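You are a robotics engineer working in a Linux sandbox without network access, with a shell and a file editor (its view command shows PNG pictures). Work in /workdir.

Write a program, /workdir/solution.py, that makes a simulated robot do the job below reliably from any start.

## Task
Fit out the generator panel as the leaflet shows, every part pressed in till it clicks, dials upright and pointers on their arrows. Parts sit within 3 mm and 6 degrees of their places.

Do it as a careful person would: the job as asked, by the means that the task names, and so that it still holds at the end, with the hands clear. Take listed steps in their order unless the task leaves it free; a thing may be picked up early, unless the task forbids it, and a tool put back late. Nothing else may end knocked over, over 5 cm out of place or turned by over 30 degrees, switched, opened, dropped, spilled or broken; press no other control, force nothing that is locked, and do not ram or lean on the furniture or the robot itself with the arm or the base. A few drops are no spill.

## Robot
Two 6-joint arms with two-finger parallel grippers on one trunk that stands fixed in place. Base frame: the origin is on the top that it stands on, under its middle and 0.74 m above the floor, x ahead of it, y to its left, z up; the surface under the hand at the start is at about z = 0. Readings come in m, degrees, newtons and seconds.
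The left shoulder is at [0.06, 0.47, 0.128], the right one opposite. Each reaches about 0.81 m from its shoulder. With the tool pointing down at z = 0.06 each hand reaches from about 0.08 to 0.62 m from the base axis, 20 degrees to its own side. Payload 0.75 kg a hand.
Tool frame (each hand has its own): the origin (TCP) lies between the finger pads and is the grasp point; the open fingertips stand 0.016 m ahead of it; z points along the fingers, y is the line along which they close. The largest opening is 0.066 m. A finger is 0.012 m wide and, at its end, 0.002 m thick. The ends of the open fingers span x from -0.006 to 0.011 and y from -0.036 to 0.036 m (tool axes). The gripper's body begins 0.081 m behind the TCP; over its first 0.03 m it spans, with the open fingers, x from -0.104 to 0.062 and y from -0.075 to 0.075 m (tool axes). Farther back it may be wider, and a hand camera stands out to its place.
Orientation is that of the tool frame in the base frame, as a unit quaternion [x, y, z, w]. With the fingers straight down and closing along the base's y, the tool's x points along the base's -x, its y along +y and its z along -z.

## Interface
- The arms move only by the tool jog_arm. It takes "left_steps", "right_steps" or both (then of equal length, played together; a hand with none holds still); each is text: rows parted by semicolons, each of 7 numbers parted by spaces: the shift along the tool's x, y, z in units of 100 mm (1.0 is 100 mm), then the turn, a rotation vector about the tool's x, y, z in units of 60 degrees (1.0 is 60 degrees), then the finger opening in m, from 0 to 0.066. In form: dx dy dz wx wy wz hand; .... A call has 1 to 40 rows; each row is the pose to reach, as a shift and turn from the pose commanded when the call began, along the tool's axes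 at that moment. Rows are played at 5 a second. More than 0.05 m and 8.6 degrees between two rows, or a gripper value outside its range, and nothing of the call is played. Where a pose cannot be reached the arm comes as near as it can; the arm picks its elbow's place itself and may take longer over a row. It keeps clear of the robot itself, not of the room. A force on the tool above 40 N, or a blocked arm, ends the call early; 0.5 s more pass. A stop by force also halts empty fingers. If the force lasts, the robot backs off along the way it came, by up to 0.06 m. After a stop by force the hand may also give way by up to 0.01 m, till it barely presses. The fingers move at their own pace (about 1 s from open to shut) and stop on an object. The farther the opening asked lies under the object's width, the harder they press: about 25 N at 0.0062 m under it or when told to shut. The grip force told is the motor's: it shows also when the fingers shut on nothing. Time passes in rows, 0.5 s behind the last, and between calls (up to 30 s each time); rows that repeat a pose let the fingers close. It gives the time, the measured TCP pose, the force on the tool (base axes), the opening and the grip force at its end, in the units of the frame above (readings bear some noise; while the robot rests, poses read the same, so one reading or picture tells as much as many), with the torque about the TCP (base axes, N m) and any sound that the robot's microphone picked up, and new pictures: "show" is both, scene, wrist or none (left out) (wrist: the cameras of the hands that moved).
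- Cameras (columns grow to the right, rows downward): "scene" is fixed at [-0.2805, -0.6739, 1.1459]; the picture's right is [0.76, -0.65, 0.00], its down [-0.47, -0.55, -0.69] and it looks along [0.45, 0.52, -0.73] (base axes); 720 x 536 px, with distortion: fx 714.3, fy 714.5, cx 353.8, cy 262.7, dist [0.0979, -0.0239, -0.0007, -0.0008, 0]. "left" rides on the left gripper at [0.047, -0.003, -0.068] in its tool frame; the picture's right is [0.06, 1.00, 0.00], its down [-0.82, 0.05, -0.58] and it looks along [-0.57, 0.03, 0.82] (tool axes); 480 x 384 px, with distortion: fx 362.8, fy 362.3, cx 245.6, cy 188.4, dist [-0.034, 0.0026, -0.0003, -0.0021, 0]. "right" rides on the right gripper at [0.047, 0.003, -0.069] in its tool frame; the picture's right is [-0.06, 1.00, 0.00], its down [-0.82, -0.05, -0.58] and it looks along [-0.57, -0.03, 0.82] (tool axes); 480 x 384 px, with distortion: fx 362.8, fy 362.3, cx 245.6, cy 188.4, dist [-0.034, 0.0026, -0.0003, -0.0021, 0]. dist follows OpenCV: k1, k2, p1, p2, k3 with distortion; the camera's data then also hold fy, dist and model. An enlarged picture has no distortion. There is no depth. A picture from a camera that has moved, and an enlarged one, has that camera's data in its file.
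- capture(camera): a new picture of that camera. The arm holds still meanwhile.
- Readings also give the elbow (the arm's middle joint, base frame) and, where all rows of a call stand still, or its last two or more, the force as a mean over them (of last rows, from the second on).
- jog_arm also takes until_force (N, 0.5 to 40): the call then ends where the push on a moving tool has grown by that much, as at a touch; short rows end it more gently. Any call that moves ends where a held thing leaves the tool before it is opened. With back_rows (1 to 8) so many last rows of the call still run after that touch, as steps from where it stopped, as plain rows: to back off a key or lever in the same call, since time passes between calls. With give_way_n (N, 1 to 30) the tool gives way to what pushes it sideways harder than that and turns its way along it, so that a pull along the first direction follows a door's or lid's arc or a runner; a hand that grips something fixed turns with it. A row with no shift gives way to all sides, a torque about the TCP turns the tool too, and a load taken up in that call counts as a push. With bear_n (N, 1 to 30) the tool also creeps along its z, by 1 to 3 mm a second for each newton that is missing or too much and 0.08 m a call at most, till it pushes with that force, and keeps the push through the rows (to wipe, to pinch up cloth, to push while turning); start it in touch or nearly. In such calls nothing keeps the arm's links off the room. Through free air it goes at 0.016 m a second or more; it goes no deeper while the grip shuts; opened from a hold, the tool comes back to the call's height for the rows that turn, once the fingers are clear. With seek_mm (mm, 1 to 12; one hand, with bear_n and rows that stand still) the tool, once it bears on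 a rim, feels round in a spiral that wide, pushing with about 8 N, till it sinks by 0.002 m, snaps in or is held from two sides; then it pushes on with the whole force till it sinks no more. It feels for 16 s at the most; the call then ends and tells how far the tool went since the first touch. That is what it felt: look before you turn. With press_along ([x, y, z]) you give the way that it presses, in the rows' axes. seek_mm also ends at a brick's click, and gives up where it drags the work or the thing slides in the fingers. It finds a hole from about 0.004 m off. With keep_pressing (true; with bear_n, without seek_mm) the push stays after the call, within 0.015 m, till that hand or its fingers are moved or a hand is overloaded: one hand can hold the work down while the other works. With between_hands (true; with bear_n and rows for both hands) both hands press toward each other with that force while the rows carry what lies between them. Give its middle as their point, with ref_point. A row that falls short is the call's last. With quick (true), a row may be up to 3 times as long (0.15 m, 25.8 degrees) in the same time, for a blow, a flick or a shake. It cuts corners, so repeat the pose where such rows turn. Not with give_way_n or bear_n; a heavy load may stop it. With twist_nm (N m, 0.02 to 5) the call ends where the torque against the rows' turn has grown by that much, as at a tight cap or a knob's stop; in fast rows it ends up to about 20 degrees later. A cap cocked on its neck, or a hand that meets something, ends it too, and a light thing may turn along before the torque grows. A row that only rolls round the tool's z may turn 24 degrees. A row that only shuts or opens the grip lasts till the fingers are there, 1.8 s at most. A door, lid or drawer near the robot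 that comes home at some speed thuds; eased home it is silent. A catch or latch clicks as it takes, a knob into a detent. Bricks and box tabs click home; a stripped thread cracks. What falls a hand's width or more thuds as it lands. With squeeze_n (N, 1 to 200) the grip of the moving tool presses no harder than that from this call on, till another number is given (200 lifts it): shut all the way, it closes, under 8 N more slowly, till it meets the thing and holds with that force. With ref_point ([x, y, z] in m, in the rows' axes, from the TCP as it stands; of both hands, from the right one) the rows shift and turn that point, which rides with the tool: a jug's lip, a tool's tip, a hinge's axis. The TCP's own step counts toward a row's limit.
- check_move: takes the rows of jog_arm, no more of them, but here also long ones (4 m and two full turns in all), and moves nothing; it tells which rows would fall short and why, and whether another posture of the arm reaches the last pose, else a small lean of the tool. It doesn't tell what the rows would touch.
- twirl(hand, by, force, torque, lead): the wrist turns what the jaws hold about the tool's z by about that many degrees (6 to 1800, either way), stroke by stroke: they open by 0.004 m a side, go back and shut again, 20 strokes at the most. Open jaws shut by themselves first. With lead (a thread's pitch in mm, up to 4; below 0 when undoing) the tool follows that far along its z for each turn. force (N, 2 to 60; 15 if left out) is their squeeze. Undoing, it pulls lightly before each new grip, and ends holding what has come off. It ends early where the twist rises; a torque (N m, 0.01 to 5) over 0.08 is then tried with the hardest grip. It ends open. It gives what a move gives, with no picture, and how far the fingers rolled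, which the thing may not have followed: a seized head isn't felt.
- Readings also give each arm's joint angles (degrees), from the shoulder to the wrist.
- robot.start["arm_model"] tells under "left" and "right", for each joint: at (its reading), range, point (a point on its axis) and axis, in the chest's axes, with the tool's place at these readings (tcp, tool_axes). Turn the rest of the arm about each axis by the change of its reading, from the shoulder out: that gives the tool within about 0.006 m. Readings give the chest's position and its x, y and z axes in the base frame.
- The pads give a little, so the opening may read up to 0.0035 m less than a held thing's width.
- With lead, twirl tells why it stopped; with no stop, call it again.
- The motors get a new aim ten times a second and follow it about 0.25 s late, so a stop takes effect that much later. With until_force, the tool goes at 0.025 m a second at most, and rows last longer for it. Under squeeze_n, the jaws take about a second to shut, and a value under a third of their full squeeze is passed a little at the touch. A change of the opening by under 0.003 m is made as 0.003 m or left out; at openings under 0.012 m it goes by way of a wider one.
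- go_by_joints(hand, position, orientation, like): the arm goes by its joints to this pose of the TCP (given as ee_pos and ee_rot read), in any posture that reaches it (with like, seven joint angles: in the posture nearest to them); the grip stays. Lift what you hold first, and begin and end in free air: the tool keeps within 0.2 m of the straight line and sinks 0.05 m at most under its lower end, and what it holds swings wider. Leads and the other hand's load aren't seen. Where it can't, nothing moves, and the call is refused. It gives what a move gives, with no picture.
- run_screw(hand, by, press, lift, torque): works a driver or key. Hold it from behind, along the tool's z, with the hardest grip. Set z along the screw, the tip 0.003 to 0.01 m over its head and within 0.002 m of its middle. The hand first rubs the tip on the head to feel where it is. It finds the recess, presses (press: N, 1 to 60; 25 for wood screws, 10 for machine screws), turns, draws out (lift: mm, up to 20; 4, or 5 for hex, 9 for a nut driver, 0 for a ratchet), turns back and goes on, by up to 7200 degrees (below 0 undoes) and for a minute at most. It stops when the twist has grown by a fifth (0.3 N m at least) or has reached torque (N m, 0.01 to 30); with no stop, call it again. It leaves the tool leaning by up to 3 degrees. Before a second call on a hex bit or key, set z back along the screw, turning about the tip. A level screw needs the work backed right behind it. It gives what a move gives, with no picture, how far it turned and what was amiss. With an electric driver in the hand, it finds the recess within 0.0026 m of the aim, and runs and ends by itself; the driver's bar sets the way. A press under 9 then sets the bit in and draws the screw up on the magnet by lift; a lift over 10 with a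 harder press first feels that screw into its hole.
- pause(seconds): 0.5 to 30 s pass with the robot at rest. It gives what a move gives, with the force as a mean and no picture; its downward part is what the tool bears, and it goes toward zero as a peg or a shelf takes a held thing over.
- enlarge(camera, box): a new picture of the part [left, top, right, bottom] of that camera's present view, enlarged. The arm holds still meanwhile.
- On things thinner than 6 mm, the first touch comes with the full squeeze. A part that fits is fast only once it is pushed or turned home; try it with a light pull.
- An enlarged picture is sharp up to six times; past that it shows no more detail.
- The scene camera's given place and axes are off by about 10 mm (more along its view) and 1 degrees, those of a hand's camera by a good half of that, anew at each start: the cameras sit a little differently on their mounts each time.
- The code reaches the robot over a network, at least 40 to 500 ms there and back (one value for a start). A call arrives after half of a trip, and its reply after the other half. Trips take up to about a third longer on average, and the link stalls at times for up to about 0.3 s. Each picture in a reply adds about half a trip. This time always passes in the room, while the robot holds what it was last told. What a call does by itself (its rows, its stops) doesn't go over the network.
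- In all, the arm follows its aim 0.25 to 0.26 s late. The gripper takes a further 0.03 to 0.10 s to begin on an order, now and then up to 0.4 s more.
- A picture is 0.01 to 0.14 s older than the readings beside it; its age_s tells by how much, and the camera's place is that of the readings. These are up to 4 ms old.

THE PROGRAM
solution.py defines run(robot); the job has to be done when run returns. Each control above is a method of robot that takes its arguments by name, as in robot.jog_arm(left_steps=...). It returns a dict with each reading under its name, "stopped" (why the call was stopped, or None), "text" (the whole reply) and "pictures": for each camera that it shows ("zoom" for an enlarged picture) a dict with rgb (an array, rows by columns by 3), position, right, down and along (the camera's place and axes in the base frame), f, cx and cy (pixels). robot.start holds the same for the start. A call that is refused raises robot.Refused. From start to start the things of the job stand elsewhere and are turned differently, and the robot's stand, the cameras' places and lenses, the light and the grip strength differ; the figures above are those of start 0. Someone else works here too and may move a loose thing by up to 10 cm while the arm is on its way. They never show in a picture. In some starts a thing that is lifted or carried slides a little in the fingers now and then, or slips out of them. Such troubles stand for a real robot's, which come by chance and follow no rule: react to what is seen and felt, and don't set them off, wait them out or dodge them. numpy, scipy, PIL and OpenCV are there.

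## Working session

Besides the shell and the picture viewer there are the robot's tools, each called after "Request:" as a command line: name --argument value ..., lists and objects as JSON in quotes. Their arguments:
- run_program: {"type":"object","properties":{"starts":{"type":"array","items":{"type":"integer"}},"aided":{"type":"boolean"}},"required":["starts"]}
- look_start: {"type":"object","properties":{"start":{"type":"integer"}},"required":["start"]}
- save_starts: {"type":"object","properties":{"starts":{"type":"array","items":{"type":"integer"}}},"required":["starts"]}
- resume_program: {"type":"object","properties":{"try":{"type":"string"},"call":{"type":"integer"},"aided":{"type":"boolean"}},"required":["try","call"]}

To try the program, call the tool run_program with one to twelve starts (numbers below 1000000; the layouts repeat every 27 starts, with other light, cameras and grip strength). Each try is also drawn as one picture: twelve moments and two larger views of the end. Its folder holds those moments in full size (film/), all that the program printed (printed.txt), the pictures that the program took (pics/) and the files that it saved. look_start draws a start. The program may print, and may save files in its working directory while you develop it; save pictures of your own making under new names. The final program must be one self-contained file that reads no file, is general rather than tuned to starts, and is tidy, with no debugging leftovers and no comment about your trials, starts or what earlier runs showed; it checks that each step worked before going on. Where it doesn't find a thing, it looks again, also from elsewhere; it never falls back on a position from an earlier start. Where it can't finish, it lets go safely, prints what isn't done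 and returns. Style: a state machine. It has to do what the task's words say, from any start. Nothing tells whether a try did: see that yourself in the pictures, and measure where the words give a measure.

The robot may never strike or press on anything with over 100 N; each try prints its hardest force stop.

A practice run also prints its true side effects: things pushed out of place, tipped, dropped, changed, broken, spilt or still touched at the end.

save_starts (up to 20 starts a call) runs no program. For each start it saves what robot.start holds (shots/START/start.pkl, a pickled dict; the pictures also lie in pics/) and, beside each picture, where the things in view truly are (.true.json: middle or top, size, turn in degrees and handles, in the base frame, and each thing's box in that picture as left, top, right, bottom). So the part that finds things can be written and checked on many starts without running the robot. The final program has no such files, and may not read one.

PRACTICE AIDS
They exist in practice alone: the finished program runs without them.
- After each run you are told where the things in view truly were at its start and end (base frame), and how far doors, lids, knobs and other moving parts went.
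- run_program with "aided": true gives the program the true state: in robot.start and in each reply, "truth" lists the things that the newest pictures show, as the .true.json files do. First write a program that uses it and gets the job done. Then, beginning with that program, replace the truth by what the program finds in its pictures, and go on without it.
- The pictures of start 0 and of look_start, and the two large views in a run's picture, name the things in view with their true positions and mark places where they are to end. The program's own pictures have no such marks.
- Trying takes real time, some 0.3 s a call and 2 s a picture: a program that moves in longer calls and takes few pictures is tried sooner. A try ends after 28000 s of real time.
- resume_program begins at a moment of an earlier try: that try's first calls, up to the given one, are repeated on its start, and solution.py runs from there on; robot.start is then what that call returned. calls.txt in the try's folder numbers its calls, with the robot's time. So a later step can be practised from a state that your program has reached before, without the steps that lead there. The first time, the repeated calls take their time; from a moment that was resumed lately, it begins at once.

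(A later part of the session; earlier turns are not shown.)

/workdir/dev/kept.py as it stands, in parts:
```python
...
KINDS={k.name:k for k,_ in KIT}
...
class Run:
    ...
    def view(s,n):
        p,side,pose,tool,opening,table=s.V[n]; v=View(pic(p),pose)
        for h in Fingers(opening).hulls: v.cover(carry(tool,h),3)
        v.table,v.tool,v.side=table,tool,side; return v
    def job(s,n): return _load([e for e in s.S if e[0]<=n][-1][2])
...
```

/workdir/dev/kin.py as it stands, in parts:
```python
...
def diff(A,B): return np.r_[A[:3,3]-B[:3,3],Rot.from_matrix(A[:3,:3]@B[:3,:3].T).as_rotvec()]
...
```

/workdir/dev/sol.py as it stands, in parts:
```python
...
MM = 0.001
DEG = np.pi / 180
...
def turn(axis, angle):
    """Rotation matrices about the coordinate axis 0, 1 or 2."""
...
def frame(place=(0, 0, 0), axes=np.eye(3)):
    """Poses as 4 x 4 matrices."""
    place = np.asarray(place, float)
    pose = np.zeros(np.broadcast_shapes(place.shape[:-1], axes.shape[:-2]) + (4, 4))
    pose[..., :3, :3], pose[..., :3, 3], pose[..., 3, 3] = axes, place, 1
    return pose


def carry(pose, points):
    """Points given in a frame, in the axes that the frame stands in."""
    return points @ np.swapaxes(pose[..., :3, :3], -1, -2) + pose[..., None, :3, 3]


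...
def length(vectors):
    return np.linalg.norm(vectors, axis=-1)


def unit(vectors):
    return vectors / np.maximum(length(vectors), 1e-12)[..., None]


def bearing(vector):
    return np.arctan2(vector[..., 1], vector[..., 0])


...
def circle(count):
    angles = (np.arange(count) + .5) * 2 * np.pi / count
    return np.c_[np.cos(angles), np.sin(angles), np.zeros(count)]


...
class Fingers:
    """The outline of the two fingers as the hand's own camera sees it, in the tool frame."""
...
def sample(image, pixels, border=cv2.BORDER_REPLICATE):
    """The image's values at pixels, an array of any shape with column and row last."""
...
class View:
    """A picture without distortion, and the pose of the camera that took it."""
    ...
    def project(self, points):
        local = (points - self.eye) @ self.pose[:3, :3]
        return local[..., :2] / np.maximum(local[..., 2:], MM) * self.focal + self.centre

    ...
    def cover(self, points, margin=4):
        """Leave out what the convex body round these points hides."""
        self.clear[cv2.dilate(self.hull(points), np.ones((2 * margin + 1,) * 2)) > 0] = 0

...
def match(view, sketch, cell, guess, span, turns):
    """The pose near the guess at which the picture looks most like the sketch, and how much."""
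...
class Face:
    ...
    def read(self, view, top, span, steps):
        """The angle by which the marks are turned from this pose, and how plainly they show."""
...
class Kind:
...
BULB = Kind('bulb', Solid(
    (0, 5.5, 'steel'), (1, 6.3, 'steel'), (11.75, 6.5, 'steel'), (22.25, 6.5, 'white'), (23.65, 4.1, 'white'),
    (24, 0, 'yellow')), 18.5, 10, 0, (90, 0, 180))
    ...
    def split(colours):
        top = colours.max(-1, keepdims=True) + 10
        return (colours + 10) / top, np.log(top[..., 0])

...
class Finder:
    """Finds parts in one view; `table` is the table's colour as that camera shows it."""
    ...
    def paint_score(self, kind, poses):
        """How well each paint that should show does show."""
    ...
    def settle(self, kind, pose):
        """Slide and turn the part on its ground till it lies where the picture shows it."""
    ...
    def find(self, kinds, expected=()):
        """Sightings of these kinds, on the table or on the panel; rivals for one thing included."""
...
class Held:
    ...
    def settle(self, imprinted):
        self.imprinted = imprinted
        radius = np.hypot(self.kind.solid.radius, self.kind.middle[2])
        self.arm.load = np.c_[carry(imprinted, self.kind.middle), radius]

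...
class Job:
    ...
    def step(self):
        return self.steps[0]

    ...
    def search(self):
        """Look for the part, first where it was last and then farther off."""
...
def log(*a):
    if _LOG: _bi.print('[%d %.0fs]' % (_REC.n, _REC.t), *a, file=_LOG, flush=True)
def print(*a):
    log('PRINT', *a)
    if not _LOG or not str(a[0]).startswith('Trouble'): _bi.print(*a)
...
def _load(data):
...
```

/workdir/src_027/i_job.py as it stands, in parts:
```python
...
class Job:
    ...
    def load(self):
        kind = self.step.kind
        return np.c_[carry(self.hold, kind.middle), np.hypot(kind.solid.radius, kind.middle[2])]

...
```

View /workdir/v/m.jpg

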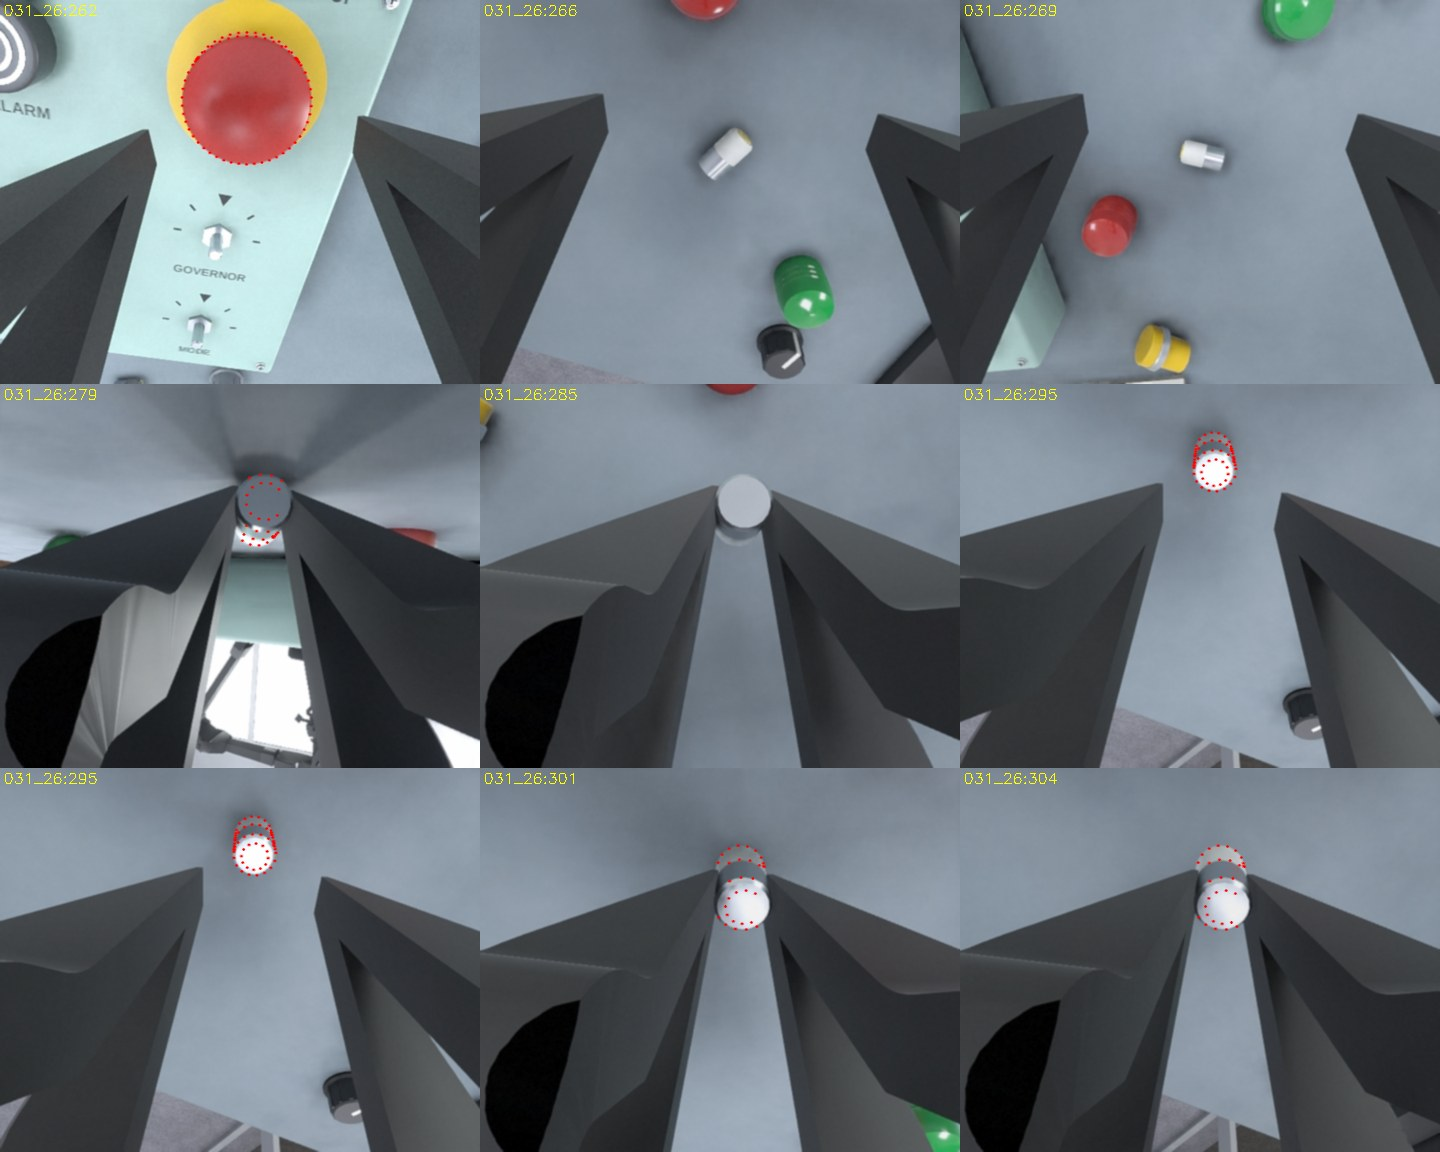

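```bash
cd /workdir; cat src/b_shapes.py; cat dev/t_f.py
```

```text
from a_geometry import *  # build: drop


# -------------------------------------------------------------------- shapes

# Typical colours on a table that shows as PAINTS['table'].
PAINTS = {'table': (95, 105, 112), 'shade': (47, 51, 54), 'panel': (128, 158, 148),
          'hole': (60, 72, 68), 'black': (45, 47, 50), 'grey': (108, 110, 115),
          'steel': (120, 124, 128), 'white': (186, 186, 181), 'red': (148, 46, 45),
          'orange': (178, 94, 43), 'yellow': (165, 135, 38), 'green': (40, 110, 57),
          'blue': (38, 69, 138)}
PAINT_NUMBER = {paint: number for number, paint in enumerate(PAINTS)}

# Directions spread evenly over all sides.
RISES = np.linspace(-1, 1, 400)
OUTLOOKS = (turn(2, 2.39996 * np.arange(400)) @ turn(1, np.arccos(RISES)))[..., 2]


class Solid:
    """A round or square body, given by rows of (height, half width, paint up to there) in mm."""

    def __init__(self, *profile, square=False):
        self.z = np.array([0] + [row[0] for row in profile]) * MM
        self.r = np.array([0] + [row[1] for row in profile]) * MM
        self.paints = [row[2] for row in profile]
        self.square, self.height, self.radius = square, self.z.max(), self.r.max()
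        rings = [self.ring(z, r) for z, r in zip(self.z, self.r) if r > 0]
        self.rims = tuple(np.vstack(column) for column in zip(*rings))
        self.skin = tuple(np.concatenate(column) for column in zip(*self.patches()))

    def ring(self, z, r, spacing=2.5 * MM):
        """Points round the body at one height, and the way the ring runs at each."""
        out = circle(4 * int(np.clip(1.6 * r / spacing, 3, 14)))
        along = out @ turn(2, -np.pi / 2)
        if self.square:
            out = out / np.abs(out).max(1, keepdims=True)
            along = np.trunc(along / np.abs(along).max(1, keepdims=True))
        return out * r + (0, 0, z), along

    def patches(self):
        """Points on the surface, their normals (as long as their areas) and their paints."""
        for z0, z1, r0, r1, paint in zip(self.z, self.z[1:], self.r, self.r[1:], self.paints):
            slant = np.hypot(z1 - z0, r1 - r0)
            count = 1 + int(slant / (5 * MM))
            for share in (np.arange(count) + .5) / count:
                r = r0 + share * (r1 - r0)
                points, along = self.ring(z0 + share * (z1 - z0), r, 5 * MM)
                normals = along @ turn(2, np.pi / 2) * (z1 - z0) + (0, 0, r0 - r1)
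                girth = r * (8 if self.square else 2 * np.pi)
                yield (points, normals * girth / count / len(points),
                       np.full(len(points), PAINT_NUMBER[paint]))

    def contains(self, points):
        across = np.abs(points[..., :2]).max(-1) if self.square else length(points[..., :2])
        return across < np.interp(points[..., 2], self.z, self.r, left=0, right=0) - .2 * MM

    def hides(self, points, eye):
        steps = np.geomspace(.8 * MM, 90 * MM, 26)[:, None]
        return self.contains(points[:, None] + steps * unit(eye - points)[:, None]).any(1)

    def areas(self):
        """The area that each patch of the skin shows toward each outlook."""
        points, normals, _ = self.skin
        return np.array([np.maximum(normals @ way, 0) * ~self.hides(points, way) for way in OUTLOOKS],
                        np.float32)

    def edges(self, eye):
        """Points and directions of the rims and flanks that show from the eye."""
        points, tangents = [self.rims[0]], [self.rims[1]]
        for z0, z1, r0, r1 in zip(self.z, self.z[1:], self.r, self.r[1:]):
            count = int((z1 - z0) / (2.5 * MM))
            grazing = (r0 + (r1 - r0) * (eye[2] - z0) / max(z1 - z0, 1e-6)) / length(eye[:2])
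            if count == 0 or abs(grazing) >= 1 and not self.square:
                continue
            outs = (circle(4) * np.sqrt(2) if self.square else
                    turn(2, bearing(eye) + np.array([-1, 1]) * np.arccos(grazing))[..., 0])
            for out in outs:
                foot, run = out * r0 + (0, 0, z0), out * (r1 - r0) + (0, 0, z1 - z0)
                points.append(foot + (np.arange(count)[:, None] + .5) / count * run)
                tangents.append(np.tile(unit(run), (count, 1)))
        points, tangents = np.vstack(points), np.vstack(tangents)
        shown = ~self.hides(points, eye)
        return points[shown], tangents[shown]


def strokes(corners, spacing):
    """Points along a line through the corners, and its direction at each."""
    points, tangents = [], []
    for start, end in zip(corners, corners[1:]):
        count = max(2, int(length(end - start) / spacing))
        points.append(start + (np.arange(count)[:, None] + 1) / (count + 1) * (end - start))
        tangents.append(np.tile(unit(end - start), (count, 1)))
    return np.vstack(points), np.vstack(tangents)


class Fingers:
    """The outline of the two fingers as the hand's own camera sees it, in the tool frame."""

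    RIM = np.array([[13.2, 11.34, -6.1], [8.82, 1.42, 15.93], [8.73, 0, 15.93],
                    [-1.22, 0, 16.01], [-17.97, 4.72, -29.86]]) * MM
    ROOT = np.array([[30, 34, -40], [30, 6, -40], [-22, 6, -42], [-22, 34, -42]]) * MM

    def __init__(self, opening):
        def pair(points):
            return [(points + (0, opening / 2, 0)) * (1, side, 1) for side in (-1, 1)]
        self.rims, self.hulls = pair(self.RIM), pair(np.vstack([self.RIM, self.ROOT]))

    def edges(self, _eye):
        return tuple(map(np.vstack, zip(*(strokes(rim, 1.2 * MM) for rim in self.rims))))


# --------------------------------------------------------------------- panel

PANEL_TOP = 52 * MM
PANEL_HALF = np.array([158.8, 103.4]) * MM
COLUMNS, LAMP_ROW = (-128, -73, -18, 37), -6
HOLDER = Solid((0, 10.35, 'black'), (10, 10.35, 'black'), (10, 7.2, 'black'), (10, 0, 'black'))
SHAFT = Solid((0, 3, 'steel'), (14, 3, 'steel'), (14, 0, 'steel'))
# Each hole's x, y and half width in mm, and whether it is square.
HOLES = ([(-118, 60, 22.75, True), (-42, 60, 23.3, False), (30, 60, 11.75, False),
          (112, 60, 11.75, False)] + [(x, -66, 11.75, False) for x in COLUMNS])
YELLOW_RING = (112, 60, 28.8, False)
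SHAFTS = ((112, -8), (112, -68))
ARROW = np.array([(0, 16.25, 0), (2.9, 22, 0), (-2.9, 22, 0), (0, 16.25, 0)]) * MM


class Panel:
    """The panel with what stands on it. Its frame lies in the middle of its top face."""

    def __init__(self):
        self.pose, self.fitted = None, []
        self.standing = [(HOLDER, frame((x * MM, LAMP_ROW * MM, 0))) for x in COLUMNS]
        self.standing += [(SHAFT, frame((x * MM, y * MM, 0))) for x, y in SHAFTS]
        corners = np.array([[1, 1], [-1, 1], [-1, -1], [1, -1], [1, 1]]) * PANEL_HALF
        self.corners = np.c_[corners, np.zeros(5)]
        lines = [strokes(self.corners, 16 * MM)]
        lines += [strokes(ARROW + (x * MM, y * MM, 0), 2 * MM) for x, y in SHAFTS]
        self.rims = []
        for x, y, half, square in HOLES + [YELLOW_RING]:
            points, tangents = Solid((0, half, 'hole'), square=square).rims
            self.rims.append(points + (x * MM, y * MM, 0))
            lines.append((self.rims[-1], tangents))
        self.flat = tuple(map(np.vstack, zip(*lines)))

    def edges(self, eye):
        points, tangents = [self.flat[0]], [self.flat[1]]
        for solid, pose in self.standing:
            own, along = solid.edges(carry(inverse(pose), eye)[0])
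            own = carry(pose, own)
            above = (own[:, 2] > MM) | (solid is HOLDER)
            points.append(own[above])
            tangents.append(along[above] @ pose[:3, :3].T)
        points, tangents = np.vstack(points), np.vstack(tangents)
        shown = np.ones(len(points), bool)
        for solid, pose in self.standing:
            near = length(points - pose[:3, 3]) < solid.radius + 60 * MM
            back = inverse(pose)
            shown[near] &= ~solid.hides(carry(back, points[near]), carry(back, eye)[0])
        return points[shown], tangents[shown]

    def fit(self, solid, pose):
        """Add a part, in the place of whatever it covers."""
        self.fitted.append((solid, pose))
        self.standing = [(other, at) for other, at in self.standing if other.radius > solid.radius
                         or length((at - pose)[:2, 3]) > MM] + [(solid, pose)]

    def box(self):
        """The corners of the panel's top and foot, in the base frame."""
        corners = carry(self.pose, self.corners)
        return np.vstack([corners, corners * (1, 1, 0)])

    def bodies(self):
        """The points round each thing that stands on the panel, in the base frame."""
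        return [carry(self.pose @ pose, solid.rims[0][solid.rims[0][:, 2] >= -pose[2, 3] - MM])
                for solid, pose in self.standing]

    def covers(self, points, margin=0.):
        """Whether these points lie over or under the panel."""
        local = (points - self.pose[:3, 3]) @ self.pose[:3, :2]
        return (np.abs(local) < PANEL_HALF + margin).all(-1)

    def sketch(self, places):
        """The colours that the panel and the table round it roughly have at these places."""
        colours = np.full(places.shape, PAINTS['table'], np.float32)
        colours[(np.abs(places[..., :2]) < PANEL_HALF).all(-1)] = PAINTS['panel']
        marks = [(YELLOW_RING, 'yellow')] + [(hole, 'hole') for hole in HOLES]
        for (x, y, half, square), paint in marks:
            away = np.abs(places[..., :2] / MM - (x, y))
            colours[(away.max(-1) if square else length(away)) < half] = PAINTS[paint]
        for solid, pose in self.standing:
            colours[length(places[..., :2] - pose[:2, 3]) < solid.radius] = PAINTS[solid.paints[-1]]
        return colours
# t_f.py run n.. : finder masks
from kept import *
R=Run(sys.argv[1]); ims=[]
for n in map(int,sys.argv[2:]):
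    v=R.view(n); job=R.job(n); F=Finder(v,v.table,job.bench.panel)
    print(n,'table',v.table,[(p.kind.name,round(p.score,2)) for p in F.find(dict.fromkeys(job.bench.loose))])
    for s in job.bench.sightings:
        if v.sees(v.project(s.middle[None]))[0]:
            t=F.settle(s.kind,s.pose); print('   old',s.kind.name,round(s.score,2),s.middle*1e3,'->',round(t.score,2),t.middle*1e3, 'paint %.2f'%F.paint_score(t.kind,t.pose))
    ims+=[img(v,1),cv2.cvtColor(np.uint8(F.bare*255),cv2.COLOR_GRAY2BGR),cv2.cvtColor(np.ascontiguousarray(F.likeness[...,PAINT_NUMBER['black']]),cv2.COLOR_GRAY2BGR)]
cv2.imwrite('/workdir/v/m.jpg',mont(ims,3,480,384,['']*len(ims)))
```

```bash
cd /workdir/dev; cat > t_flip.py <<'E'
# paint score of each confirm pose against the same pose end for end
from kept import *
def flipped(kind,pose): return pose@frame(kind.middle,turn(0,np.pi))@frame(-kind.middle)
for run in sorted(glob.glob('/workdir/runs/031_start*')):
    R=Run(run); row=[]
    for n,tag,name,pose in R.K:
        if tag=='confirm' and name=='bulb':
            v=R.view(n); k=KINDS[name]; F=Finder(v,v.table,R.job(n).bench.panel)
            row.append('%d%s %.2f/%.2f'%(n,'U' if pose[2,2]>.9 else 'D' if pose[2,2]<-.9 else 'L',F.paint_score(k,pose),F.paint_score(k,flipped(k,pose))))
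    print(run[-2:],' | '.join(row))
R=Run('/workdir/runs/031_start26')
for n in (44,46,70,88,196,266,269):
    v=R.view(n); F=Finder(v,v.table,R.job(max(n,100)).bench.panel)
    for p in F.find([BULB]):
        if length(p.middle[:2]-(.328,.379))<.02:
            q=F.settle(BULB,flipped(BULB,p.pose)); print(n,p.pose[:3,2],'%.2f %.2f | flip %.2f %.2f'%(p.score,F.paint_score(BULB,p.pose),q.score,F.paint_score(BULB,q.pose)))
E
python3 t_flip.py
```

```text
12 292L 0.60/0.56 | 314U 0.59/0.24 | 351L 0.65/0.21 | 373L 0.74/0.65 | 394U 0.65/0.29 | 427L 0.74/0.29 | 450L 0.29/0.31 | 473U 0.41/0.25 | 504L 0.67/0.24 | 525L 0.70/0.56 | 547U 0.65/0.26
14 302L 0.65/0.57 | 324L 0.61/0.49 | 347U 0.41/0.26 | 385L 0.62/0.33 | 407L 0.23/0.24 | 429U 0.35/0.26 | 462L 0.38/0.18 | 484L 0.51/0.50 | 506U 0.41/0.26 | 540L 0.53/0.30 | 562L 0.33/0.33 | 584U 0.40/0.27
t2 303L 0.51/0.29 | 325L 0.54/0.48 | 347U 0.46/0.30 | 391L 0.38/0.18 | 403L 0.00/0.00 | 412L 0.68/0.49 | 438L 0.19/0.22 | 462U 0.44/0.29 | 494L 0.59/0.45 | 517L 0.34/0.35 | 539U 0.50/0.27 | 572L 0.48/0.47 | 595U 0.56/0.27
23 284L 0.57/0.36 | 307L 0.74/0.57 | 328U 0.66/0.27 | 360L 0.75/0.50 | 383L 0.42/0.31 | 407U 0.46/0.27 | 443L 0.62/0.45 | 465L 0.74/0.65 | 486U 0.56/0.26 | 520L 0.87/0.43 | 542L 0.41/0.45 | 565U 0.42/0.24
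26 272L 0.15/0.66 | 295U 0.28/0.35 | 346L 0.60/0.26 | 372L 0.45/0.39 | 397U 0.46/0.27 | 443U 0.52/0.30 | 527L 0.63/0.44 | 556L 0.41/0.52 | 580U 0.34/0.26 | 618L 0.69/0.37 | 642L 0.47/0.44 | 667U 0.44/0.28 | 728L 0.46/0.53 | 754L 0.58/0.51 | 778U 0.46/0.25 | 824L 0.56/0.45 | 854L 0.40/0.52 | 880U 0.45/0.26 | 925U 0.54/0.28 | 1576U 0.51/0.30 | 1615L 0.25/0.30 | 1632L 0.10/0.28 | 1658L 0.54/0.37 | 1683L 0.55/0.56 | 1708U 0.33/0.26
t6 258L 0.55/0.59 | 282U 0.32/0.26 | 320L 0.62/0.20 | 342L 0.49/0.38 | 363U 0.39/0.25 | 394L 0.36/0.30 | 418L 0.59/0.46 | 442U 0.28/0.29 | 476L 0.32/0.32 | 500L 0.59/0.42 | 523U 0.25/0.27
t7 307L 0.56/0.43 | 328L 0.29/0.35 | 351U 0.39/0.28 | 382L 0.61/0.18 | 403L 0.44/0.33 | 426U 0.25/0.25 | 458L 0.55/0.35 | 481L 0.50/0.38 | 503U 0.40/0.26 | 535L 0.62/0.51 | 558U 0.52/0.27
t8 274L 0.75/0.42 | 297L 0.59/0.48 | 319U 0.47/0.26 | 352L 0.49/0.41 | 375U 0.50/0.27 | 407L 0.59/0.38 | 430L 0.36/0.34 | 453U 0.31/0.25 | 485L 0.28/0.19 | 507L 0.39/0.35 | 531U 0.46/0.27
44 [-0.37 -0.93  0.  ] 0.32 0.75 | flip 0.21 0.30
70 [-0.37 -0.93  0.  ] 0.30 0.62 | flip 0.26 0.54
88 [-0.58 -0.82  0.  ] 0.28 0.68 | flip 0.19 0.38
196 [-0.38 -0.92  0.  ] 0.44 0.79 | flip 0.27 0.34
266 [ 0.36  0.93 -0.  ] 0.33 0.47 | flip 0.32 0.51
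269 [ 0.37  0.93 -0.  ] 0.32 0.58 | flip 0.31 0.67
```

```bash
cd /workdir/dev; cat > t_flip2.py <<'E'
# collect (view, true pose) of bulbs from examine and confirm views
from kept import *
def flipped(kind,pose): return pose@frame(kind.middle,turn(0,np.pi))@frame(-kind.middle)
D=[]
for run in sorted(glob.glob('/workdir/runs/0[23][81]_start*')):
    if not run.split('/')[-1][:3] in('028','031'): continue
    R=Run(run); S=R.S; log_=open(run+'/log.txt').read()
    for i,(n,st,data) in enumerate(S):
        if st!='pick': continue
        try: job=_load(data)
        except Exception as e: print('x',e); break
        if job.step.kind is not BULB: continue
        wrong=run.endswith('031_start26') and n in(269,293)
        fix=lambda p: flipped(BULB,p) if wrong else p
        if S[i-1][1]=='examine':
            for m in R.V:
                if S[i-1][0]<m<=n:
                    v=R.view(m); F=Finder(v,v.table,job.bench.panel); q=F.settle(BULB,fix(job.part.pose))
                    if length(q.middle-job.part.middle)<.006 and q.score>.2: D.append((run[-11:],m,'ex',R.V[m],q.pose))
        for m,tag,name,pose in R.K:
            if tag in('confirm',) and n<m<=S[i+1][0] and R.V.get(m):
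                v=R.view(m); F=Finder(v,v.table,job.bench.panel)
                if F.paint_score(BULB,pose)>.09: D.append((run[-11:],m,tag,R.V[m],fix(pose)))
pickle.dump(D,open('bulbs.pkl','wb')); print(len(D))
E
python3 t_flip2.py
cat > t_flip3.py <<'E'
from kept import *
D=pickle.load(open('bulbs.pkl','rb')); ims=[]; lab=[]
def flipped(kind,pose): return pose@frame(kind.middle,turn(0,np.pi))@frame(-kind.middle)
def wq(x,w,q):
    o=np.argsort(x); c=np.cumsum(w[o]); return x[o][np.searchsorted(c,q*c[-1])]
out=[]
for run,n,tag,(p,side,pose,tool,opening,table),P in D:
    v=View(pic(p),pose)
    for h in Fingers(opening).hulls: v.cover(carry(tool,h),3)
    if abs(P[2,2])>.5: continue
    # strip
    toward=unit((v.eye-carry(P,BULB.middle)[0])@P[:3,:3]); a0=bearing(toward)
    ang=a0+np.linspace(-60,60,13)*DEG; z=np.r_[np.linspace(2.5,9.5,6),np.linspace(14,21,6)]*MM
    pts=np.stack(np.broadcast_arrays(6.4*MM*np.cos(ang)[:,None],6.4*MM*np.sin(ang)[:,None],z),-1)
    c=sample(v.rgb,v.project(pts@P[:3,:3].T+P[:3,3]))/table; g=np.log(c.mean(-1)); s,w=g[:,:6],g[:,6:]
    warm=np.log(c[...,0]/c[...,2])
    out.append((run,n,tag,toward[2],w.mean()-s.mean(),np.quantile(w,.25)-np.quantile(s,.25),s.std()-w.std(),warm[:,6:].mean()-warm[:,:6].mean(),np.abs(np.diff(s,axis=0)).mean()-np.abs(np.diff(w,axis=0)).mean()))
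for tag in('ex','confirm'):
    A=np.array([o[3:] for o in out if o[2]==tag]); print(tag,len(A)); 
    for q in(0,.02,.1,.5,.9): print(q,np.quantile(A,q,axis=0).round(3))
    print('neg',(A[:,1:]<0).sum(0))
for o in sorted(out,key=lambda o:o[5])[:12]: print(o[:3],np.array(o[3:]))
E
python3 t_flip3.py
```

```text
x name '_load' is not defined
x name '_load' is not defined
x name '_load' is not defined
x name '_load' is not defined
x name '_load' is not defined
x name '_load' is not defined
x name '_load' is not defined
x name '_load' is not defined
x name '_load' is not defined
x name '_load' is not defined
x name '_load' is not defined
x name '_load' is not defined
x name '_load' is not defined
x name '_load' is not defined
0
ex 0Traceback (most recent call last):
  File "/workdir/dev/t_flip3.py", line 20, in <module>
    for q in(0,.02,.1,.5,.9): print(q,np.quantile(A,q,axis=0).round(3))
                                      ~~~~~~~~~~~^^^^^^^^^^^^
    return _quantile_unchecked(
        a, q, axis, out, overwrite_input, method, keepdims, weights)
    return _ureduce(a,
                    func=_quantile_ureduce_func,
    ...<5 lines>...
                    overwrite_input=overwrite_input,
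                    method=method)
    r = func(a, **kwargs)
    result = _quantile(arr,
                       quantiles=q,
    ...<2 lines>...
                       out=out,
                       weights=wgt)
    slices_having_nans = np.isnan(arr[-1, ...])
                                  ~~~^^^^^^^^^
IndexError: index -1 is out of bounds for axis 0 with size 0
```

```bash
cd /workdir/dev; sed -i 's/^from kept import \*/from kept import *; from sol import _load/' t_flip2.py; python3 t_flip2.py; python3 t_flip3.py
```

```text
287
ex 96
0 [-0.59 -0.18 -0.14 -0.02 -0.09 -0.05]
0.02 [-0.42  0.08  0.15 -0.01  0.04  0.01]
0.1 [-0.32  0.14  0.24  0.04  0.07  0.05]
0.5 [-0.07  0.29  0.41  0.12  0.09  0.09]
0.9 [0.31 0.38 0.58 0.19 0.11 0.13]
neg [1 1 4 2 2]
confirm 114
0 [-0.89 -0.35 -0.48 -0.12 -0.33 -0.11]
0.02 [-0.51  0.04  0.11 -0.03 -0.18 -0.01]
0.1 [-0.35  0.18  0.25  0.02  0.03  0.02]
0.5 [0.23 0.29 0.42 0.12 0.09 0.09]
0.9 [0.91 0.51 0.59 0.2  0.12 0.13]
neg [ 1  2 10 10  7]
('031_start26', 728, 'confirm') [-0.05 -0.35 -0.49 -0.11 -0.12 -0.11]
('031_start26', 724, 'ex') [-0.4  -0.18 -0.14 -0.01 -0.09 -0.05]
('028_start22', 374, 'confirm') [ 0.25  0.01 -0.03  0.01  0.05  0.02]
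('/031_start2', 408, 'ex') [0.09 0.04 0.02 0.05 0.1  0.13]
('031_start26', 1632, 'confirm') [ 0.9   0.08  0.09  0.03  0.05 -0.01]
('028_start10', 717, 'confirm') [-0.04  0.04  0.15  0.18  0.07  0.14]
('028_start14', 630, 'ex') [-0.27  0.11  0.16  0.06  0.1   0.08]
('031_start14', 460, 'ex') [-0.29  0.14  0.17  0.03  0.1   0.07]
('031_start14', 462, 'confirm') [-0.38  0.18  0.19 -0.    0.12  0.06]
('/031_start2', 325, 'confirm') [0.16 0.19 0.19 0.16 0.08 0.04]
('/028_start2', 260, 'confirm') [0.16 0.2  0.2  0.14 0.08 0.04]
('028_start22', 495, 'ex') [ 0.09  0.24  0.2  -0.01  0.07  0.05]
```

```bash
cd /workdir/dev; cat > t_flip4.py <<'E'
from kept import *
D=pickle.load(open('bulbs.pkl','rb')); out=[]
for run,n,tag,(p,side,pose,tool,opening,table),P in D:
    v=View(pic(p),pose)
    toward=unit((v.eye-carry(P,BULB.middle)[0])@P[:3,:3])
    if abs(toward[2])<.3: continue
    pts=circle(8)*2*MM+(0,0,.024*(toward[2]>0))
    c=sample(v.rgb,v.project(carry(P,pts)))/table; out.append((run,n,toward[2],np.median(np.log(c[:,0]/c[:,2])),P[2,2]))
for lo,hi in((-1,-.6),(-.6,-.3),(.3,.6),(.6,.8),(.8,1)):
    A=np.array([o[3] for o in out if lo<o[2]<=hi]); print(lo,hi,len(A),np.quantile(A,[0,.05,.2,.5,.8,.95,1]).round(2))
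print([(o[0],o[1],round(o[2],2),round(o[3],2)) for o in out if o[2]>.6 and o[3]<.35])
E
python3 t_flip4.py
cd ..; python3 - <<'E'
import re,glob
for run in sorted(glob.glob('runs/028_start*')+glob.glob('runs/031_start*')):
    prev=''; row=[]; tot=0; kind=''
    for l in open(run+'/log.txt'):
        m=re.match(r'\[(\d+) \d+s\] (.*)',l)
        if not m: continue
        n,t=m.groups()
        if t.startswith('=='): kind=t.split()[-3][:5]; st=t.split()[1][:3]
        if t.startswith('hold'):
            tot+=1; w=t.split(); v=[float(x) for x in re.search(r'\[(.*?)\]',t).group(1).split()]
            if float(w[3])<.6 or abs(v[0])>1.2 or abs(v[2])>1.2 or abs(v[4])>3: row.append('%s %s %s%s %s(%.1f,%.1f,%.0f)'%(n,kind,st,'*' if prev.startswith(('dipped','sought')) else '',w[3][1:],v[0],v[2],v[4]))
        if not t.startswith(' '): prev=t
    print(run[5:],tot,' | '.join(row)[:700])
E
```

```text
-1 -0.6 3 [-0.07 -0.06 -0.06 -0.05  0.1   0.18  0.2 ]
-0.6 -0.3 26 [-0.06 -0.06 -0.05 -0.05 -0.    0.05  0.82]
0.3 0.6 30 [0.67 0.68 0.73 0.81 0.94 0.99 1.05]
0.6 0.8 2 [0.15 0.19 0.33 0.6  0.88 1.01 1.06]
0.8 1 105 [0.09 0.77 1.   1.06 1.1  1.15 1.19]
[('/028_start2', 396, np.float64(0.95), np.float32(0.09)), ('/031_start2', 391, np.float64(0.78), np.float32(0.15)), ('031_start26', 1632, np.float64(0.9), np.float32(0.13))]
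028_start0 103 351 bulb ins* .00(-0.3,-4.0,0) | 672 lens ins* .77(-1.6,-5.3,-19)
028_start10 94 1194 butto set .84(-1.9,-1.8,-6)
028_start14 106 237 buzze ins* .92(-1.6,-0.3,-4) | 860 lens ins* .95(-1.2,-0.5,-3)
028_start2 103 382 bulb pic .92(-3.6,5.2,-4) | 1138 knob ins* .74(-2.6,-2.2,-15)
028_start22 100 252 butto ins* .82(4.2,-1.4,7) | 811 butto ins .97(0.3,3.9,0) | 867 butto set .70(1.3,11.3,15) | 870 butto set .86(-7.8,-2.4,-16) | 945 butto set .86(-2.0,1.6,0)
028_start3 120 174 gauge ins .83(2.5,2.1,3) | 558 bulb ins* .85(-2.4,-1.2,-4) | 679 lens ins* .70(2.1,5.2,3) | 922 butto set .98(-1.0,-1.4,0) | 1042 butto ins .89(0.0,3.9,0)
031_start12 109 258 butto ins .94(-1.7,1.9,0) | 366 bulb set .67(3.3,-6.0,5) | 405 bulb ins .00(-0.3,3.0,0) | 590 lens ins .00(0.0,4.3,0) | 632 lens ins* .87(-1.4,0.0,-5) | 681 lens ins .81(-0.3,4.1,-0) | 723 lens ins* .97(-1.5,0.0,-5) | 974 butto set .97(-0.3,1.6,0) | 1051 knob ins* .83(-0.5,-0.4,-3)
031_start14 115 196 gauge ins* .83(3.9,-0.3,8)
031_start2 127 178 gauge ins* .70(-6.7,0.5,-12) | 339 bulb set .82(-1.3,2.2,-1) | 367 bulb ins* .92(3.9,-1.9,6) | 372 bulb ins .88(-5.0,4.6,-5) | 559 bulb ins* .91(-2.1,0.5,-4) | 1074 knob ins* .77(-0.7,-0.3,-4) | 1085 knob ins* .80(-1.5,-0.4,-7) | 1096 knob ins* .74(-1.1,-0.5,-5)
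031_start23 103 420 bulb ins .96(-0.1,2.7,1) | 719 lens ins .83(0.0,2.0,0) | 1064 knob ins* .55(0.1,-0.2,-1)
031_start26 144 316 bulb ins* .89(-0.7,-8.4,-16) | 321 bulb ins .88(0.8,8.8,17) | 418 bulb ins* .76(-6.6,-6.9,-2) | 423 bulb ins .95(6.4,-7.2,2) | 603 bulb set .64(-17.2,-1.3,-21) | 606 bulb set .59(0.1,-0.1,-0) | 687 bulb ins* .80(0.2,-5.5,-7) | 692 bulb ins .65(3.0,7.3,-11) | 698 bulb ins* .56(1.0,0.0,2) | 703 bulb ins .68(3.8,5.1,5) | 708 bulb ins* .57(-0.1,0.1,0) | 799 bulb ins* .73(0.3,6.7,3) | 900 bulb ins* .71(3.5,-10.1,16) | 905 bulb ins .83(-2.5,-3.5,-16) | 2499 butto ins .90(-7.9,-1.5,-16) | 2508 butto ins* .85(8.6,2.6,19)
031_start6 113 330 bulb pic .55(-0.1,0.5,1) | 431 bulb set .77(0.5,-2.1,-4)
031_start7 114 183 gauge ins* .77(-2.4,-0.9,-6) | 246 buzze ins .91(0.2,8.2,0) | 636 lens ins* .95(2.0,-0.3,7)
031_start8 104 119 meter ins .75(-0.7,6.0,-2) | 163 gauge set .83(-5.2,1.5,-6) | 187 gauge ins .85(0.2,4.9,1) | 309 bulb set .96(0.8,3.1,4) | 899 butto set .81(-2.7,-0.8,-7) | 999 knob ins* .75(1.1,-0.8,8) | 1010 knob ins* .57(-0.4,0.7,2)
```

```bash
cd /workdir; cat dev/t_dip.py; python3 dev/t_dip.py runs/031_start* | tail -40 | cut -c1-200
```

```text
import sys,re,numpy as np
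rows=[]
for run in sys.argv[1:]:
    for l in open(run+'/log.txt'):
        m=re.match(r'\[(\d+) (\d+)s\] (.*)',l)
        if not m: continue
        n,ts,t=m.groups(); w=t.split(); v=re.search(r'\[(.*?)\]',t)
        try: v=np.array([float(x) for x in v.group(1).split()])
        except Exception: v=None
        if t.startswith('== insert'): kind=w[-3]
        if t.startswith('leg'): side=re.search('left|right',t).group(0)
        if t.startswith('at mouth'): miss=v
        if t.startswith('dipped'): rows.append((kind,run[-7:],n,side,float(w[1]),np.hypot(*miss[:2]),miss[:3],v[:3]))
rows.sort(key=lambda r:(r[0],r[5]))
for k in dict.fromkeys(r[0] for r in rows):
    print(k,' '.join('%.1f%s'%(r[5],'' if r[4]>=5 else '/B%.0f%s'%(r[4],r[3][0])) for r in rows if r[0]==k))
A=np.array([(r[4],r[5],r[6][2],r[3]=='left') for r in rows])
for a,b in((0,.4),(.4,.7),(.7,1),(1,1.5),(1.5,9)):
    s=(A[:,1]>=a)&(A[:,1]<b); print(a,b,s.sum(),'blocked %.2f'%(A[s,0]<4.5).mean())
print('z miss',np.percentile(A[:,2],[5,50,95]))
bulb 0.2 0.2/B2l 0.2 0.2 0.2 0.3 0.3 0.3 0.3 0.4 0.4 0.5 0.5 0.5 0.5 0.5 0.5/B-1l 0.6 0.6 0.7 0.7 0.7/B-2l 0.8/B2l 0.8/B0l 0.8 0.8 0.8/B-2l 0.9/B-0l 0.9 0.9 1.0/B0l 1.0 1.0 1.1 1.1 1.1/B0l 1.1/B2l 1.2
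button 0.1/B3l 0.2 0.2 0.2 0.2 0.3/B2l 0.3 0.3/B3r 0.3 0.4 0.4 0.4 0.5 0.5 0.5 0.5 0.6/B4l 0.6/B1l 0.6 0.6 0.7 0.8 0.8/B1l 0.8 0.8 0.9 0.9 0.9/B3r 0.9/B4l 0.9 0.9 1.0 1.0/B0l 1.0 1.0/B2r 1.1 1.1/B4l 1
buzzer 0.9 0.9/B1l 0.9/B0l 0.9 1.1 1.2 1.3/B2l 1.3/B1l 1.4
gauge 0.2 0.3/B4l 0.5 1.0 1.0/B5l 1.2 1.2/B0l 1.3/B1l 1.4/B3l 1.4 1.4/B3l 1.7/B1l
knob 0.1/B2l 0.1/B5l 0.3 0.4 0.4/B-2l 0.4/B3l 0.5/B-0l 0.5/B3l 0.5/B1l 0.5/B2r 0.5/B2r 0.5/B2l 0.6/B1l 0.6/B3r 0.6/B2l 0.6/B2l 0.6/B1l 0.6/B1l 0.7 0.7/B-2l 0.9/B-2l 1.0/B3r 1.2/B1r 1.4/B1l 1.5/B2r 2.3
lens 0.1 0.1 0.2/B3l 0.2 0.3 0.3 0.4 0.4 0.4 0.4 0.5/B3l 0.6 0.6 0.6 0.6/B2l 0.7/B-3r 0.7 0.7/B3l 0.8/B1r 0.8/B2l 0.8/B2l 0.8/B2l 0.9 0.9 0.9 1.0 1.0 1.1 1.3 1.3 1.5/B5l 1.5/B2l
meter 0.2/B2l 0.3 0.4/B3l 0.5/B3l 0.7 0.9/B2l 1.0 1.3 1.3
0 0.4 40 blocked 0.28
0.4 0.7 43 blocked 0.44
0.7 1 42 blocked 0.48
1 1.5 41 blocked 0.41
1.5 9 11 blocked 0.64
z miss [-2.612  0.07   1.644]
```

```bash
cd /workdir; python3 dev/ins.py 'knob' runs/031_start{14,2,6,12,23,7,8} | cut -c1-420; python3 dev/ins.py 'S[0-9-]' runs/031_start{14,2,6,12,23,7,8} | grep -v knob | sed 's/ B1.*//; s/ f\.[0-9]*\/[-0-9.]*//g' | cut -c1-260
```

```text
031_14@1085 black knob: |L -0 <<the black knob does not show where it was>> RECOVER@1092 |R 5 |I@1114 f.81/-2.0 f.83/0.5 d2.8 S10.8 f.79/-0.5 e9.8(0.5,0.0) l2.7 B12(-0.2,0.0,0.0) B18(-0.2,-0.8,-1.3) P!1.5 v!.86/.84(0.1,-0.0,1.8,2)
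031_14@1134 grey knob: |L -0 |I@1151 f.84/1.0 f.80/-0.0 M(-0.3,-1.4) d1.4 S7.2 f.80/0.5 e8.3(0.6,-0.2) l1.4 B12(-0.1,-0.1,-1.4) P!-0.0 v!.68/.81(0.0,-0.1,0.8,-2)
031_2@1049 black knob: |L -0 |I@1062 f.88/2.0 f.87/2.0 d0.7 S0.6 h.77(-0.7,-0.3,-4) f.87/-2.5 e1.3(1.3,-1.9) t3.4 f.86/0.0 d1.8 S9.5 h.80(-1.5,-0.4,-7) f.89/-4.0 e9.6(-1.0,-0.6) t7.0 f.88/0.5 d1.8 S9.1 h.74(-1.1,-0.5,-5) f.91/-2.5 e8.8(-0.5,-0.6) t5.5 f.90/-2.0 d3.0 S8.9 f.91/0.0 e8.8(-0.4,-0.2) l2.0 B12(-0.5,0.1,-1.6) P!0.7 v!.81/.76(-0.2,-0.1,2.1,-1)
031_2@1115 grey knob: |R 15 |I@1131 f.76/3.5 f.76/-2.0 M(-0.1,-2.3) d1.8 S9.5 f.78/-0.5 e9.0(0.5,0.2) l2.4 B12(-0.1,0.1,-0.1) B18(-0.3,-0.4,-1.6) P!1.0 v!.76/.85(-0.2,0.3,-1.3,-0)
031_6@1019 black knob: |L -0 |I@1032 f.88/0.5 f.88/-0.0 d5.0 S5.9 f.90/-0.0 e5.9(-0.3,-0.5) l3.1 B12(0.3,0.1,-1.2) P!2.0 v!.84/.80(-0.2,-0.2,1.8,-1)
031_6@1051 grey knob: |R -10 |I@1065 f.76/1.5 f.75/-1.5 d3.0 S8.7 f.68/-1.0 p.57(0.0,0.0) e7.7(-0.3,-0.2) l3.3 B12(-0.2,-0.3,-1.9) P!1.3 v!.66/.82(0.1,-0.3,0.4,-4)
031_12@1012 black knob: |L -10 |I@1027 f.83/3.0 f.81/-0.5 d1.3 S1.2 f.82/0.5 e1.2(0.8,2.0) f.81/0.5 d1.5 S1.5 h.83(-0.5,-0.4,-3) f.81/2.0 e1.0(-0.1,1.5) f.83/-0.5 d1.4 S1.4 f.84/0.5 e0.6(1.1,3.1) f.84/-0.5 d4.9 S6.2 f.84/-0.0 e5.5(0.0,-0.0) l2.4 B12(-0.3,-0.0,-1.1) P!1.5 v!.83/.74(0.1,0.0,2.4,-0)
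031_12@1081 grey knob: |L 10 |I@1097 f.79/2.0 f.79/-1.5 d5.7 f.82/1.5 p.63(-0.4,-0.5) e5.7(-0.6,0.3) a1.7 l1.3 B12(-0.2,-0.2,-2.9) P!-1.4 v!.76/.74(-0.7,-0.3,-0.4,-0)
031_23@1002 black knob: |L -0 |I@1017 f.95/-0.0 f.95/-0.5 d3.1 S8.4 f.94/-0.0 e8.0(-0.5,0.5) l1.3 B12(-0.1,-0.0,-0.6) B18(-0.6,0.3,-4.6) P!-3.1 v!.80/.76(-0.4,0.1,1.7,6)
031_23@1038 grey knob: |R -5 |I@1052 h.68(0.2,-0.3,0) f.82/0.5 f.83/-0.0 p.58(-0.3,0.3) d2.2 S7.5 h.55(0.1,-0.2,-1) f.82/-2.5 p.61(0.1,0.3) e6.9(-0.0,-0.4) a-2.5 l2.1 B12(-0.3,0.1,-0.5) P!1.5 v!.78/.78(0.3,-0.2,0.7,-3)
031_7@1020 black knob: |L -0 |I@1033 f.93/-0.5 f.93/-0.0 d2.0 S5.8 f.93/0.0 e4.9(-0.6,-0.3) l2.8 B12(-0.3,0.2,-1.0) P!1.8 v!.88/.78(-0.1,-0.1,1.8,-0)
031_7@1052 grey knob: |R -5 <<the grey knob does not show where it was>> RECOVER@1057 |R -10 |I@1074 f.79/-0.5 f.82/-0.5 p.59(-0.5,0.8) M(-0.2,1.2) d0.8 S9.6 f.80/-0.5 e10.0(0.7,-0.4) l2.7 B12(0.0,-0.0,-0.1) B18(-0.1,-0.5,-1.2) P!1.6 v!.71/.83(0.0,-0.3,0.1,-1)
031_8@937 black knob: |L -0 |I@952 f.92/-0.5 f.92/-0.0 d0.6 S6.7 f.92/-0.5 e7.6(-0.2,0.5) l2.7 B12(-0.6,-0.0,-1.4) P!1.4 v!.81/.84(-0.3,0.1,1.5,2)
031_8@972 grey knob: |R -10 |I@987 f.87/-3.0 f.90/1.0 p.62(0.4,1.1) d2.0 S7.4 h.75(1.1,-0.8,8) f.86/3.0 p.58(0.1,1.1) e6.0(1.9,-0.4) t7.8 f.90/-0.5 p.58(-0.3,-0.9) M(-1.5,0.2) d1.7 S7.2 h.57(-0.4,0.7,2) f.83/1.5 p.58(0.2,-0.8) e8.8(-1.7,0.9) a1.6 l4.7 B12(0.2,-0.0,-0.5) B18(-0.0,-0.5,-4.3) P!0.5 v!.64/.75(-0.1,0.3,1.5,2)
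031_14@99 speed meter: |L -0 |I@113 d2.8 S2.7 e2.9(0.7,0.1) d2.5 S8.1 e8.3(-0.4,-0.6) l0.8
031_14@144 oil gauge: |L -45 |L -0 |I@183 d4.2 S5.2 h.83(3.9,-0.3,8) e5.3(-0.1,0.2) t7.9 d1.1 S7.8 e7.9(0.3,-0.4) l0.9
031_14@458 bulb: |L -5 h.67(-0.0,-0.0,0) |L 40 |L -0 |I@515 d2.5 S6.8 e6.4(0.3,-0.3) l1.2
031_14@534 bulb: |L -0 |L -50 |L -0 |I@593 d0.2 S0.1 e0.7(1.7,1.3) d5.0 e5.0(0.3,-0.0) l1.3
031_14@748 red lens: |L -0 |I@762 M(1.1,-1.1) d4.9 S7.2 e8.6(-1.3,0.3) l0.5
031_14@782 blue button: |R -17 |L -48 |L -0 |I@844 d8.0 p.72(-2.8,2.5) e8.5(3.0,2.0) M(-0.6,1.0) d4.5 S6.8 e6.1(1.6,0.5) l2.7
031_2@129 oil gauge: |R -20 |L -5 |I@167 M(-0.6,1.2) d3.4 S4.4 h.70(-6.7,0.5,-12) e6.2(2.9,-3.0) t11.7 d4.6 S8.1 e8.4(0.3,-0.3) l1.3
031_2@567 bulb: |L -45 |L -0 |I@604 d2.3 S7.8 e8.1(-0.1,-0.2) l0.5
031_2@752 blue button: |L -38 |L 15 |I@789 d3.5 S7.1 e6.6(0.9,1.0) l0.0
031_2@808 green button: |L -48 |L 10 |I@844 d1.8 S6.9 e7.9(0.0,0.6) l1.1
031_2@968 yellow button: |L -42 |L -48 |L -0 |I@1029 M(1.1,-0.3) d4.5 S6.6 e7.3(0.7,-0.5) l1.5
031_6@97 speed meter: |L -0 |I@112 d2.4 S8.7 e9.0(-0.2,-0.7) l0.6
031_6@132 oil gauge: |L 20 |I@154 d3.2 S7.2 e8.7(0.9,-1.5) l0.4
031_6@176 buzzer: |L -0 |I@189 p.79(2.0,0.6) M(-1.2,-0.7) d0.6 S0.7 e0.1(1.4,1.8) d0.4 S7.8 e8.6(1.5,-0.4) l0.6
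031_6@219 mushroom button: |R -20 |I@235 d2.1 S7.8 e8.8(-0.2,-0.3) l0.4
031_6@605 green lens: |L -0 |I@619 d2.3 S8.9 e8.0(0.3,0.2) l1.2
031_12@241 mushroom button: |L 10 |I@255 h.94(-1.7,1.9,0) d0.8 S1.0 e1.7(0.5,1.4) d0.6 S8.6 e9.6(-0.9,-0.2) l1.0
031_12@342 bulb: |L -0 h.67(3.3,-6.0,5) |L 40 |L -0 |I@403 h.00(-0.3,3.0,0) d2.4 S8.4 p.59(0.0,0.2) e8.5(0.0,-0.6) l-0.4
031_12@606 green lens: |L -0 |I@620 d3.0 S8.2 h.87(-1.4,0.0,-5) e8.5(0.7,-0.9) t4.8 l-0.2
031_12@697 red lens: |L 5 |I@711 d2.2 S8.1 h.97(-1.5,0.0,-5) e8.1(-1.0,-0.8) t4.6 l1.1
031_23@242 mushroom button: |R 10 |I@256 d3.2 S6.3 e6.2(0.4,-0.2) l-0.1
031_23@655 orange lens: |R -25 |I@669 d-2.7 S0.6 e0.3(-0.2,0.3) d0.9 S7.4 e7.5(0.1,0.3) l0.9
031_7@134 oil gauge: |R 10 |L 10 |I@172 d5.4 h.77(-2.4,-0.9,-6) e5.1(-1.3,1.1) t5.7 M(-1.5,0.9) d1.1 S2.4 h.78(-1.1,-0.5,-3) e2.2(2.0,0.5) t3.3 M(-0.7,1.0) d0.5 S7.4 e7.8(-1.1,0.8) l3.1
031_7@228 buzzer: |L -0 |I@242 h.91(0.2,8.2,0) M(-0.1,-1.3) d1.9 S8.2 e8.3(-0.0,-0.9) l1.2
031_7@264 mushroom button: |R 20 |I@279 d3.3 S6.1 e6.0(0.4,-0.6) l0.1
031_7@530 bulb: |R 40 g.39 |L 5 |I@567 M(1.1,1.1) d0.1 S6.0 e6.1(0.0,-0.0) l1.4
031_7@586 white lens: |R -10 |L 5 |I@624 M(-1.1,1.0) d2.3 S5.4 h.95(2.0,-0.3,7) e5.3(-0.1,-0.3) t6.6 d3.1 S7.3 e6.4(-0.7,-0.5) l1.2
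031_7@942 yellow button: |L -17 |L -48 |L -0 |I@1001 M(-0.2,-1.3) d2.4 S7.8 p.63(-0.1,0.1) e8.0(-0.2,0.5) l0.7
031_8@103 speed meter: |L -0 |I@117 h.75(-0.7,6.0,-2) d2.7 S7.8 e7.7(-0.4,-0.2) l1.2
031_8@204 buzzer: |L -0 |I@217 d1.4 S6.3 e6.6(-0.4,0.5) l1.3
031_8@236 mushroom button: |R -15 |I@250 M(1.1,-1.2) d1.1 S11.5 e11.9(0.4,0.0) l-1.0 P!-1.0 v!.42/.96(-0.2,-0.0,-1.6,0)
031_8@593 green lens: |L 20 |I@607 d2.3 S6.9 e6.9(-0.1,0.6) l1.3
031_8@627 orange lens: |L 20 |I@641 d2.5 S7.7 e8.8(0.6,-0.1) l0.0
031_8@662 red lens: |L -0 |I@676 d2.9 S7.9 e6.9(-2.2,-0.8) l0.9
031_8@752 green button: |L 33 |L -0 |I@787 d2.8 S7.8 e6.5(-0.7,0.4) l1.6
```

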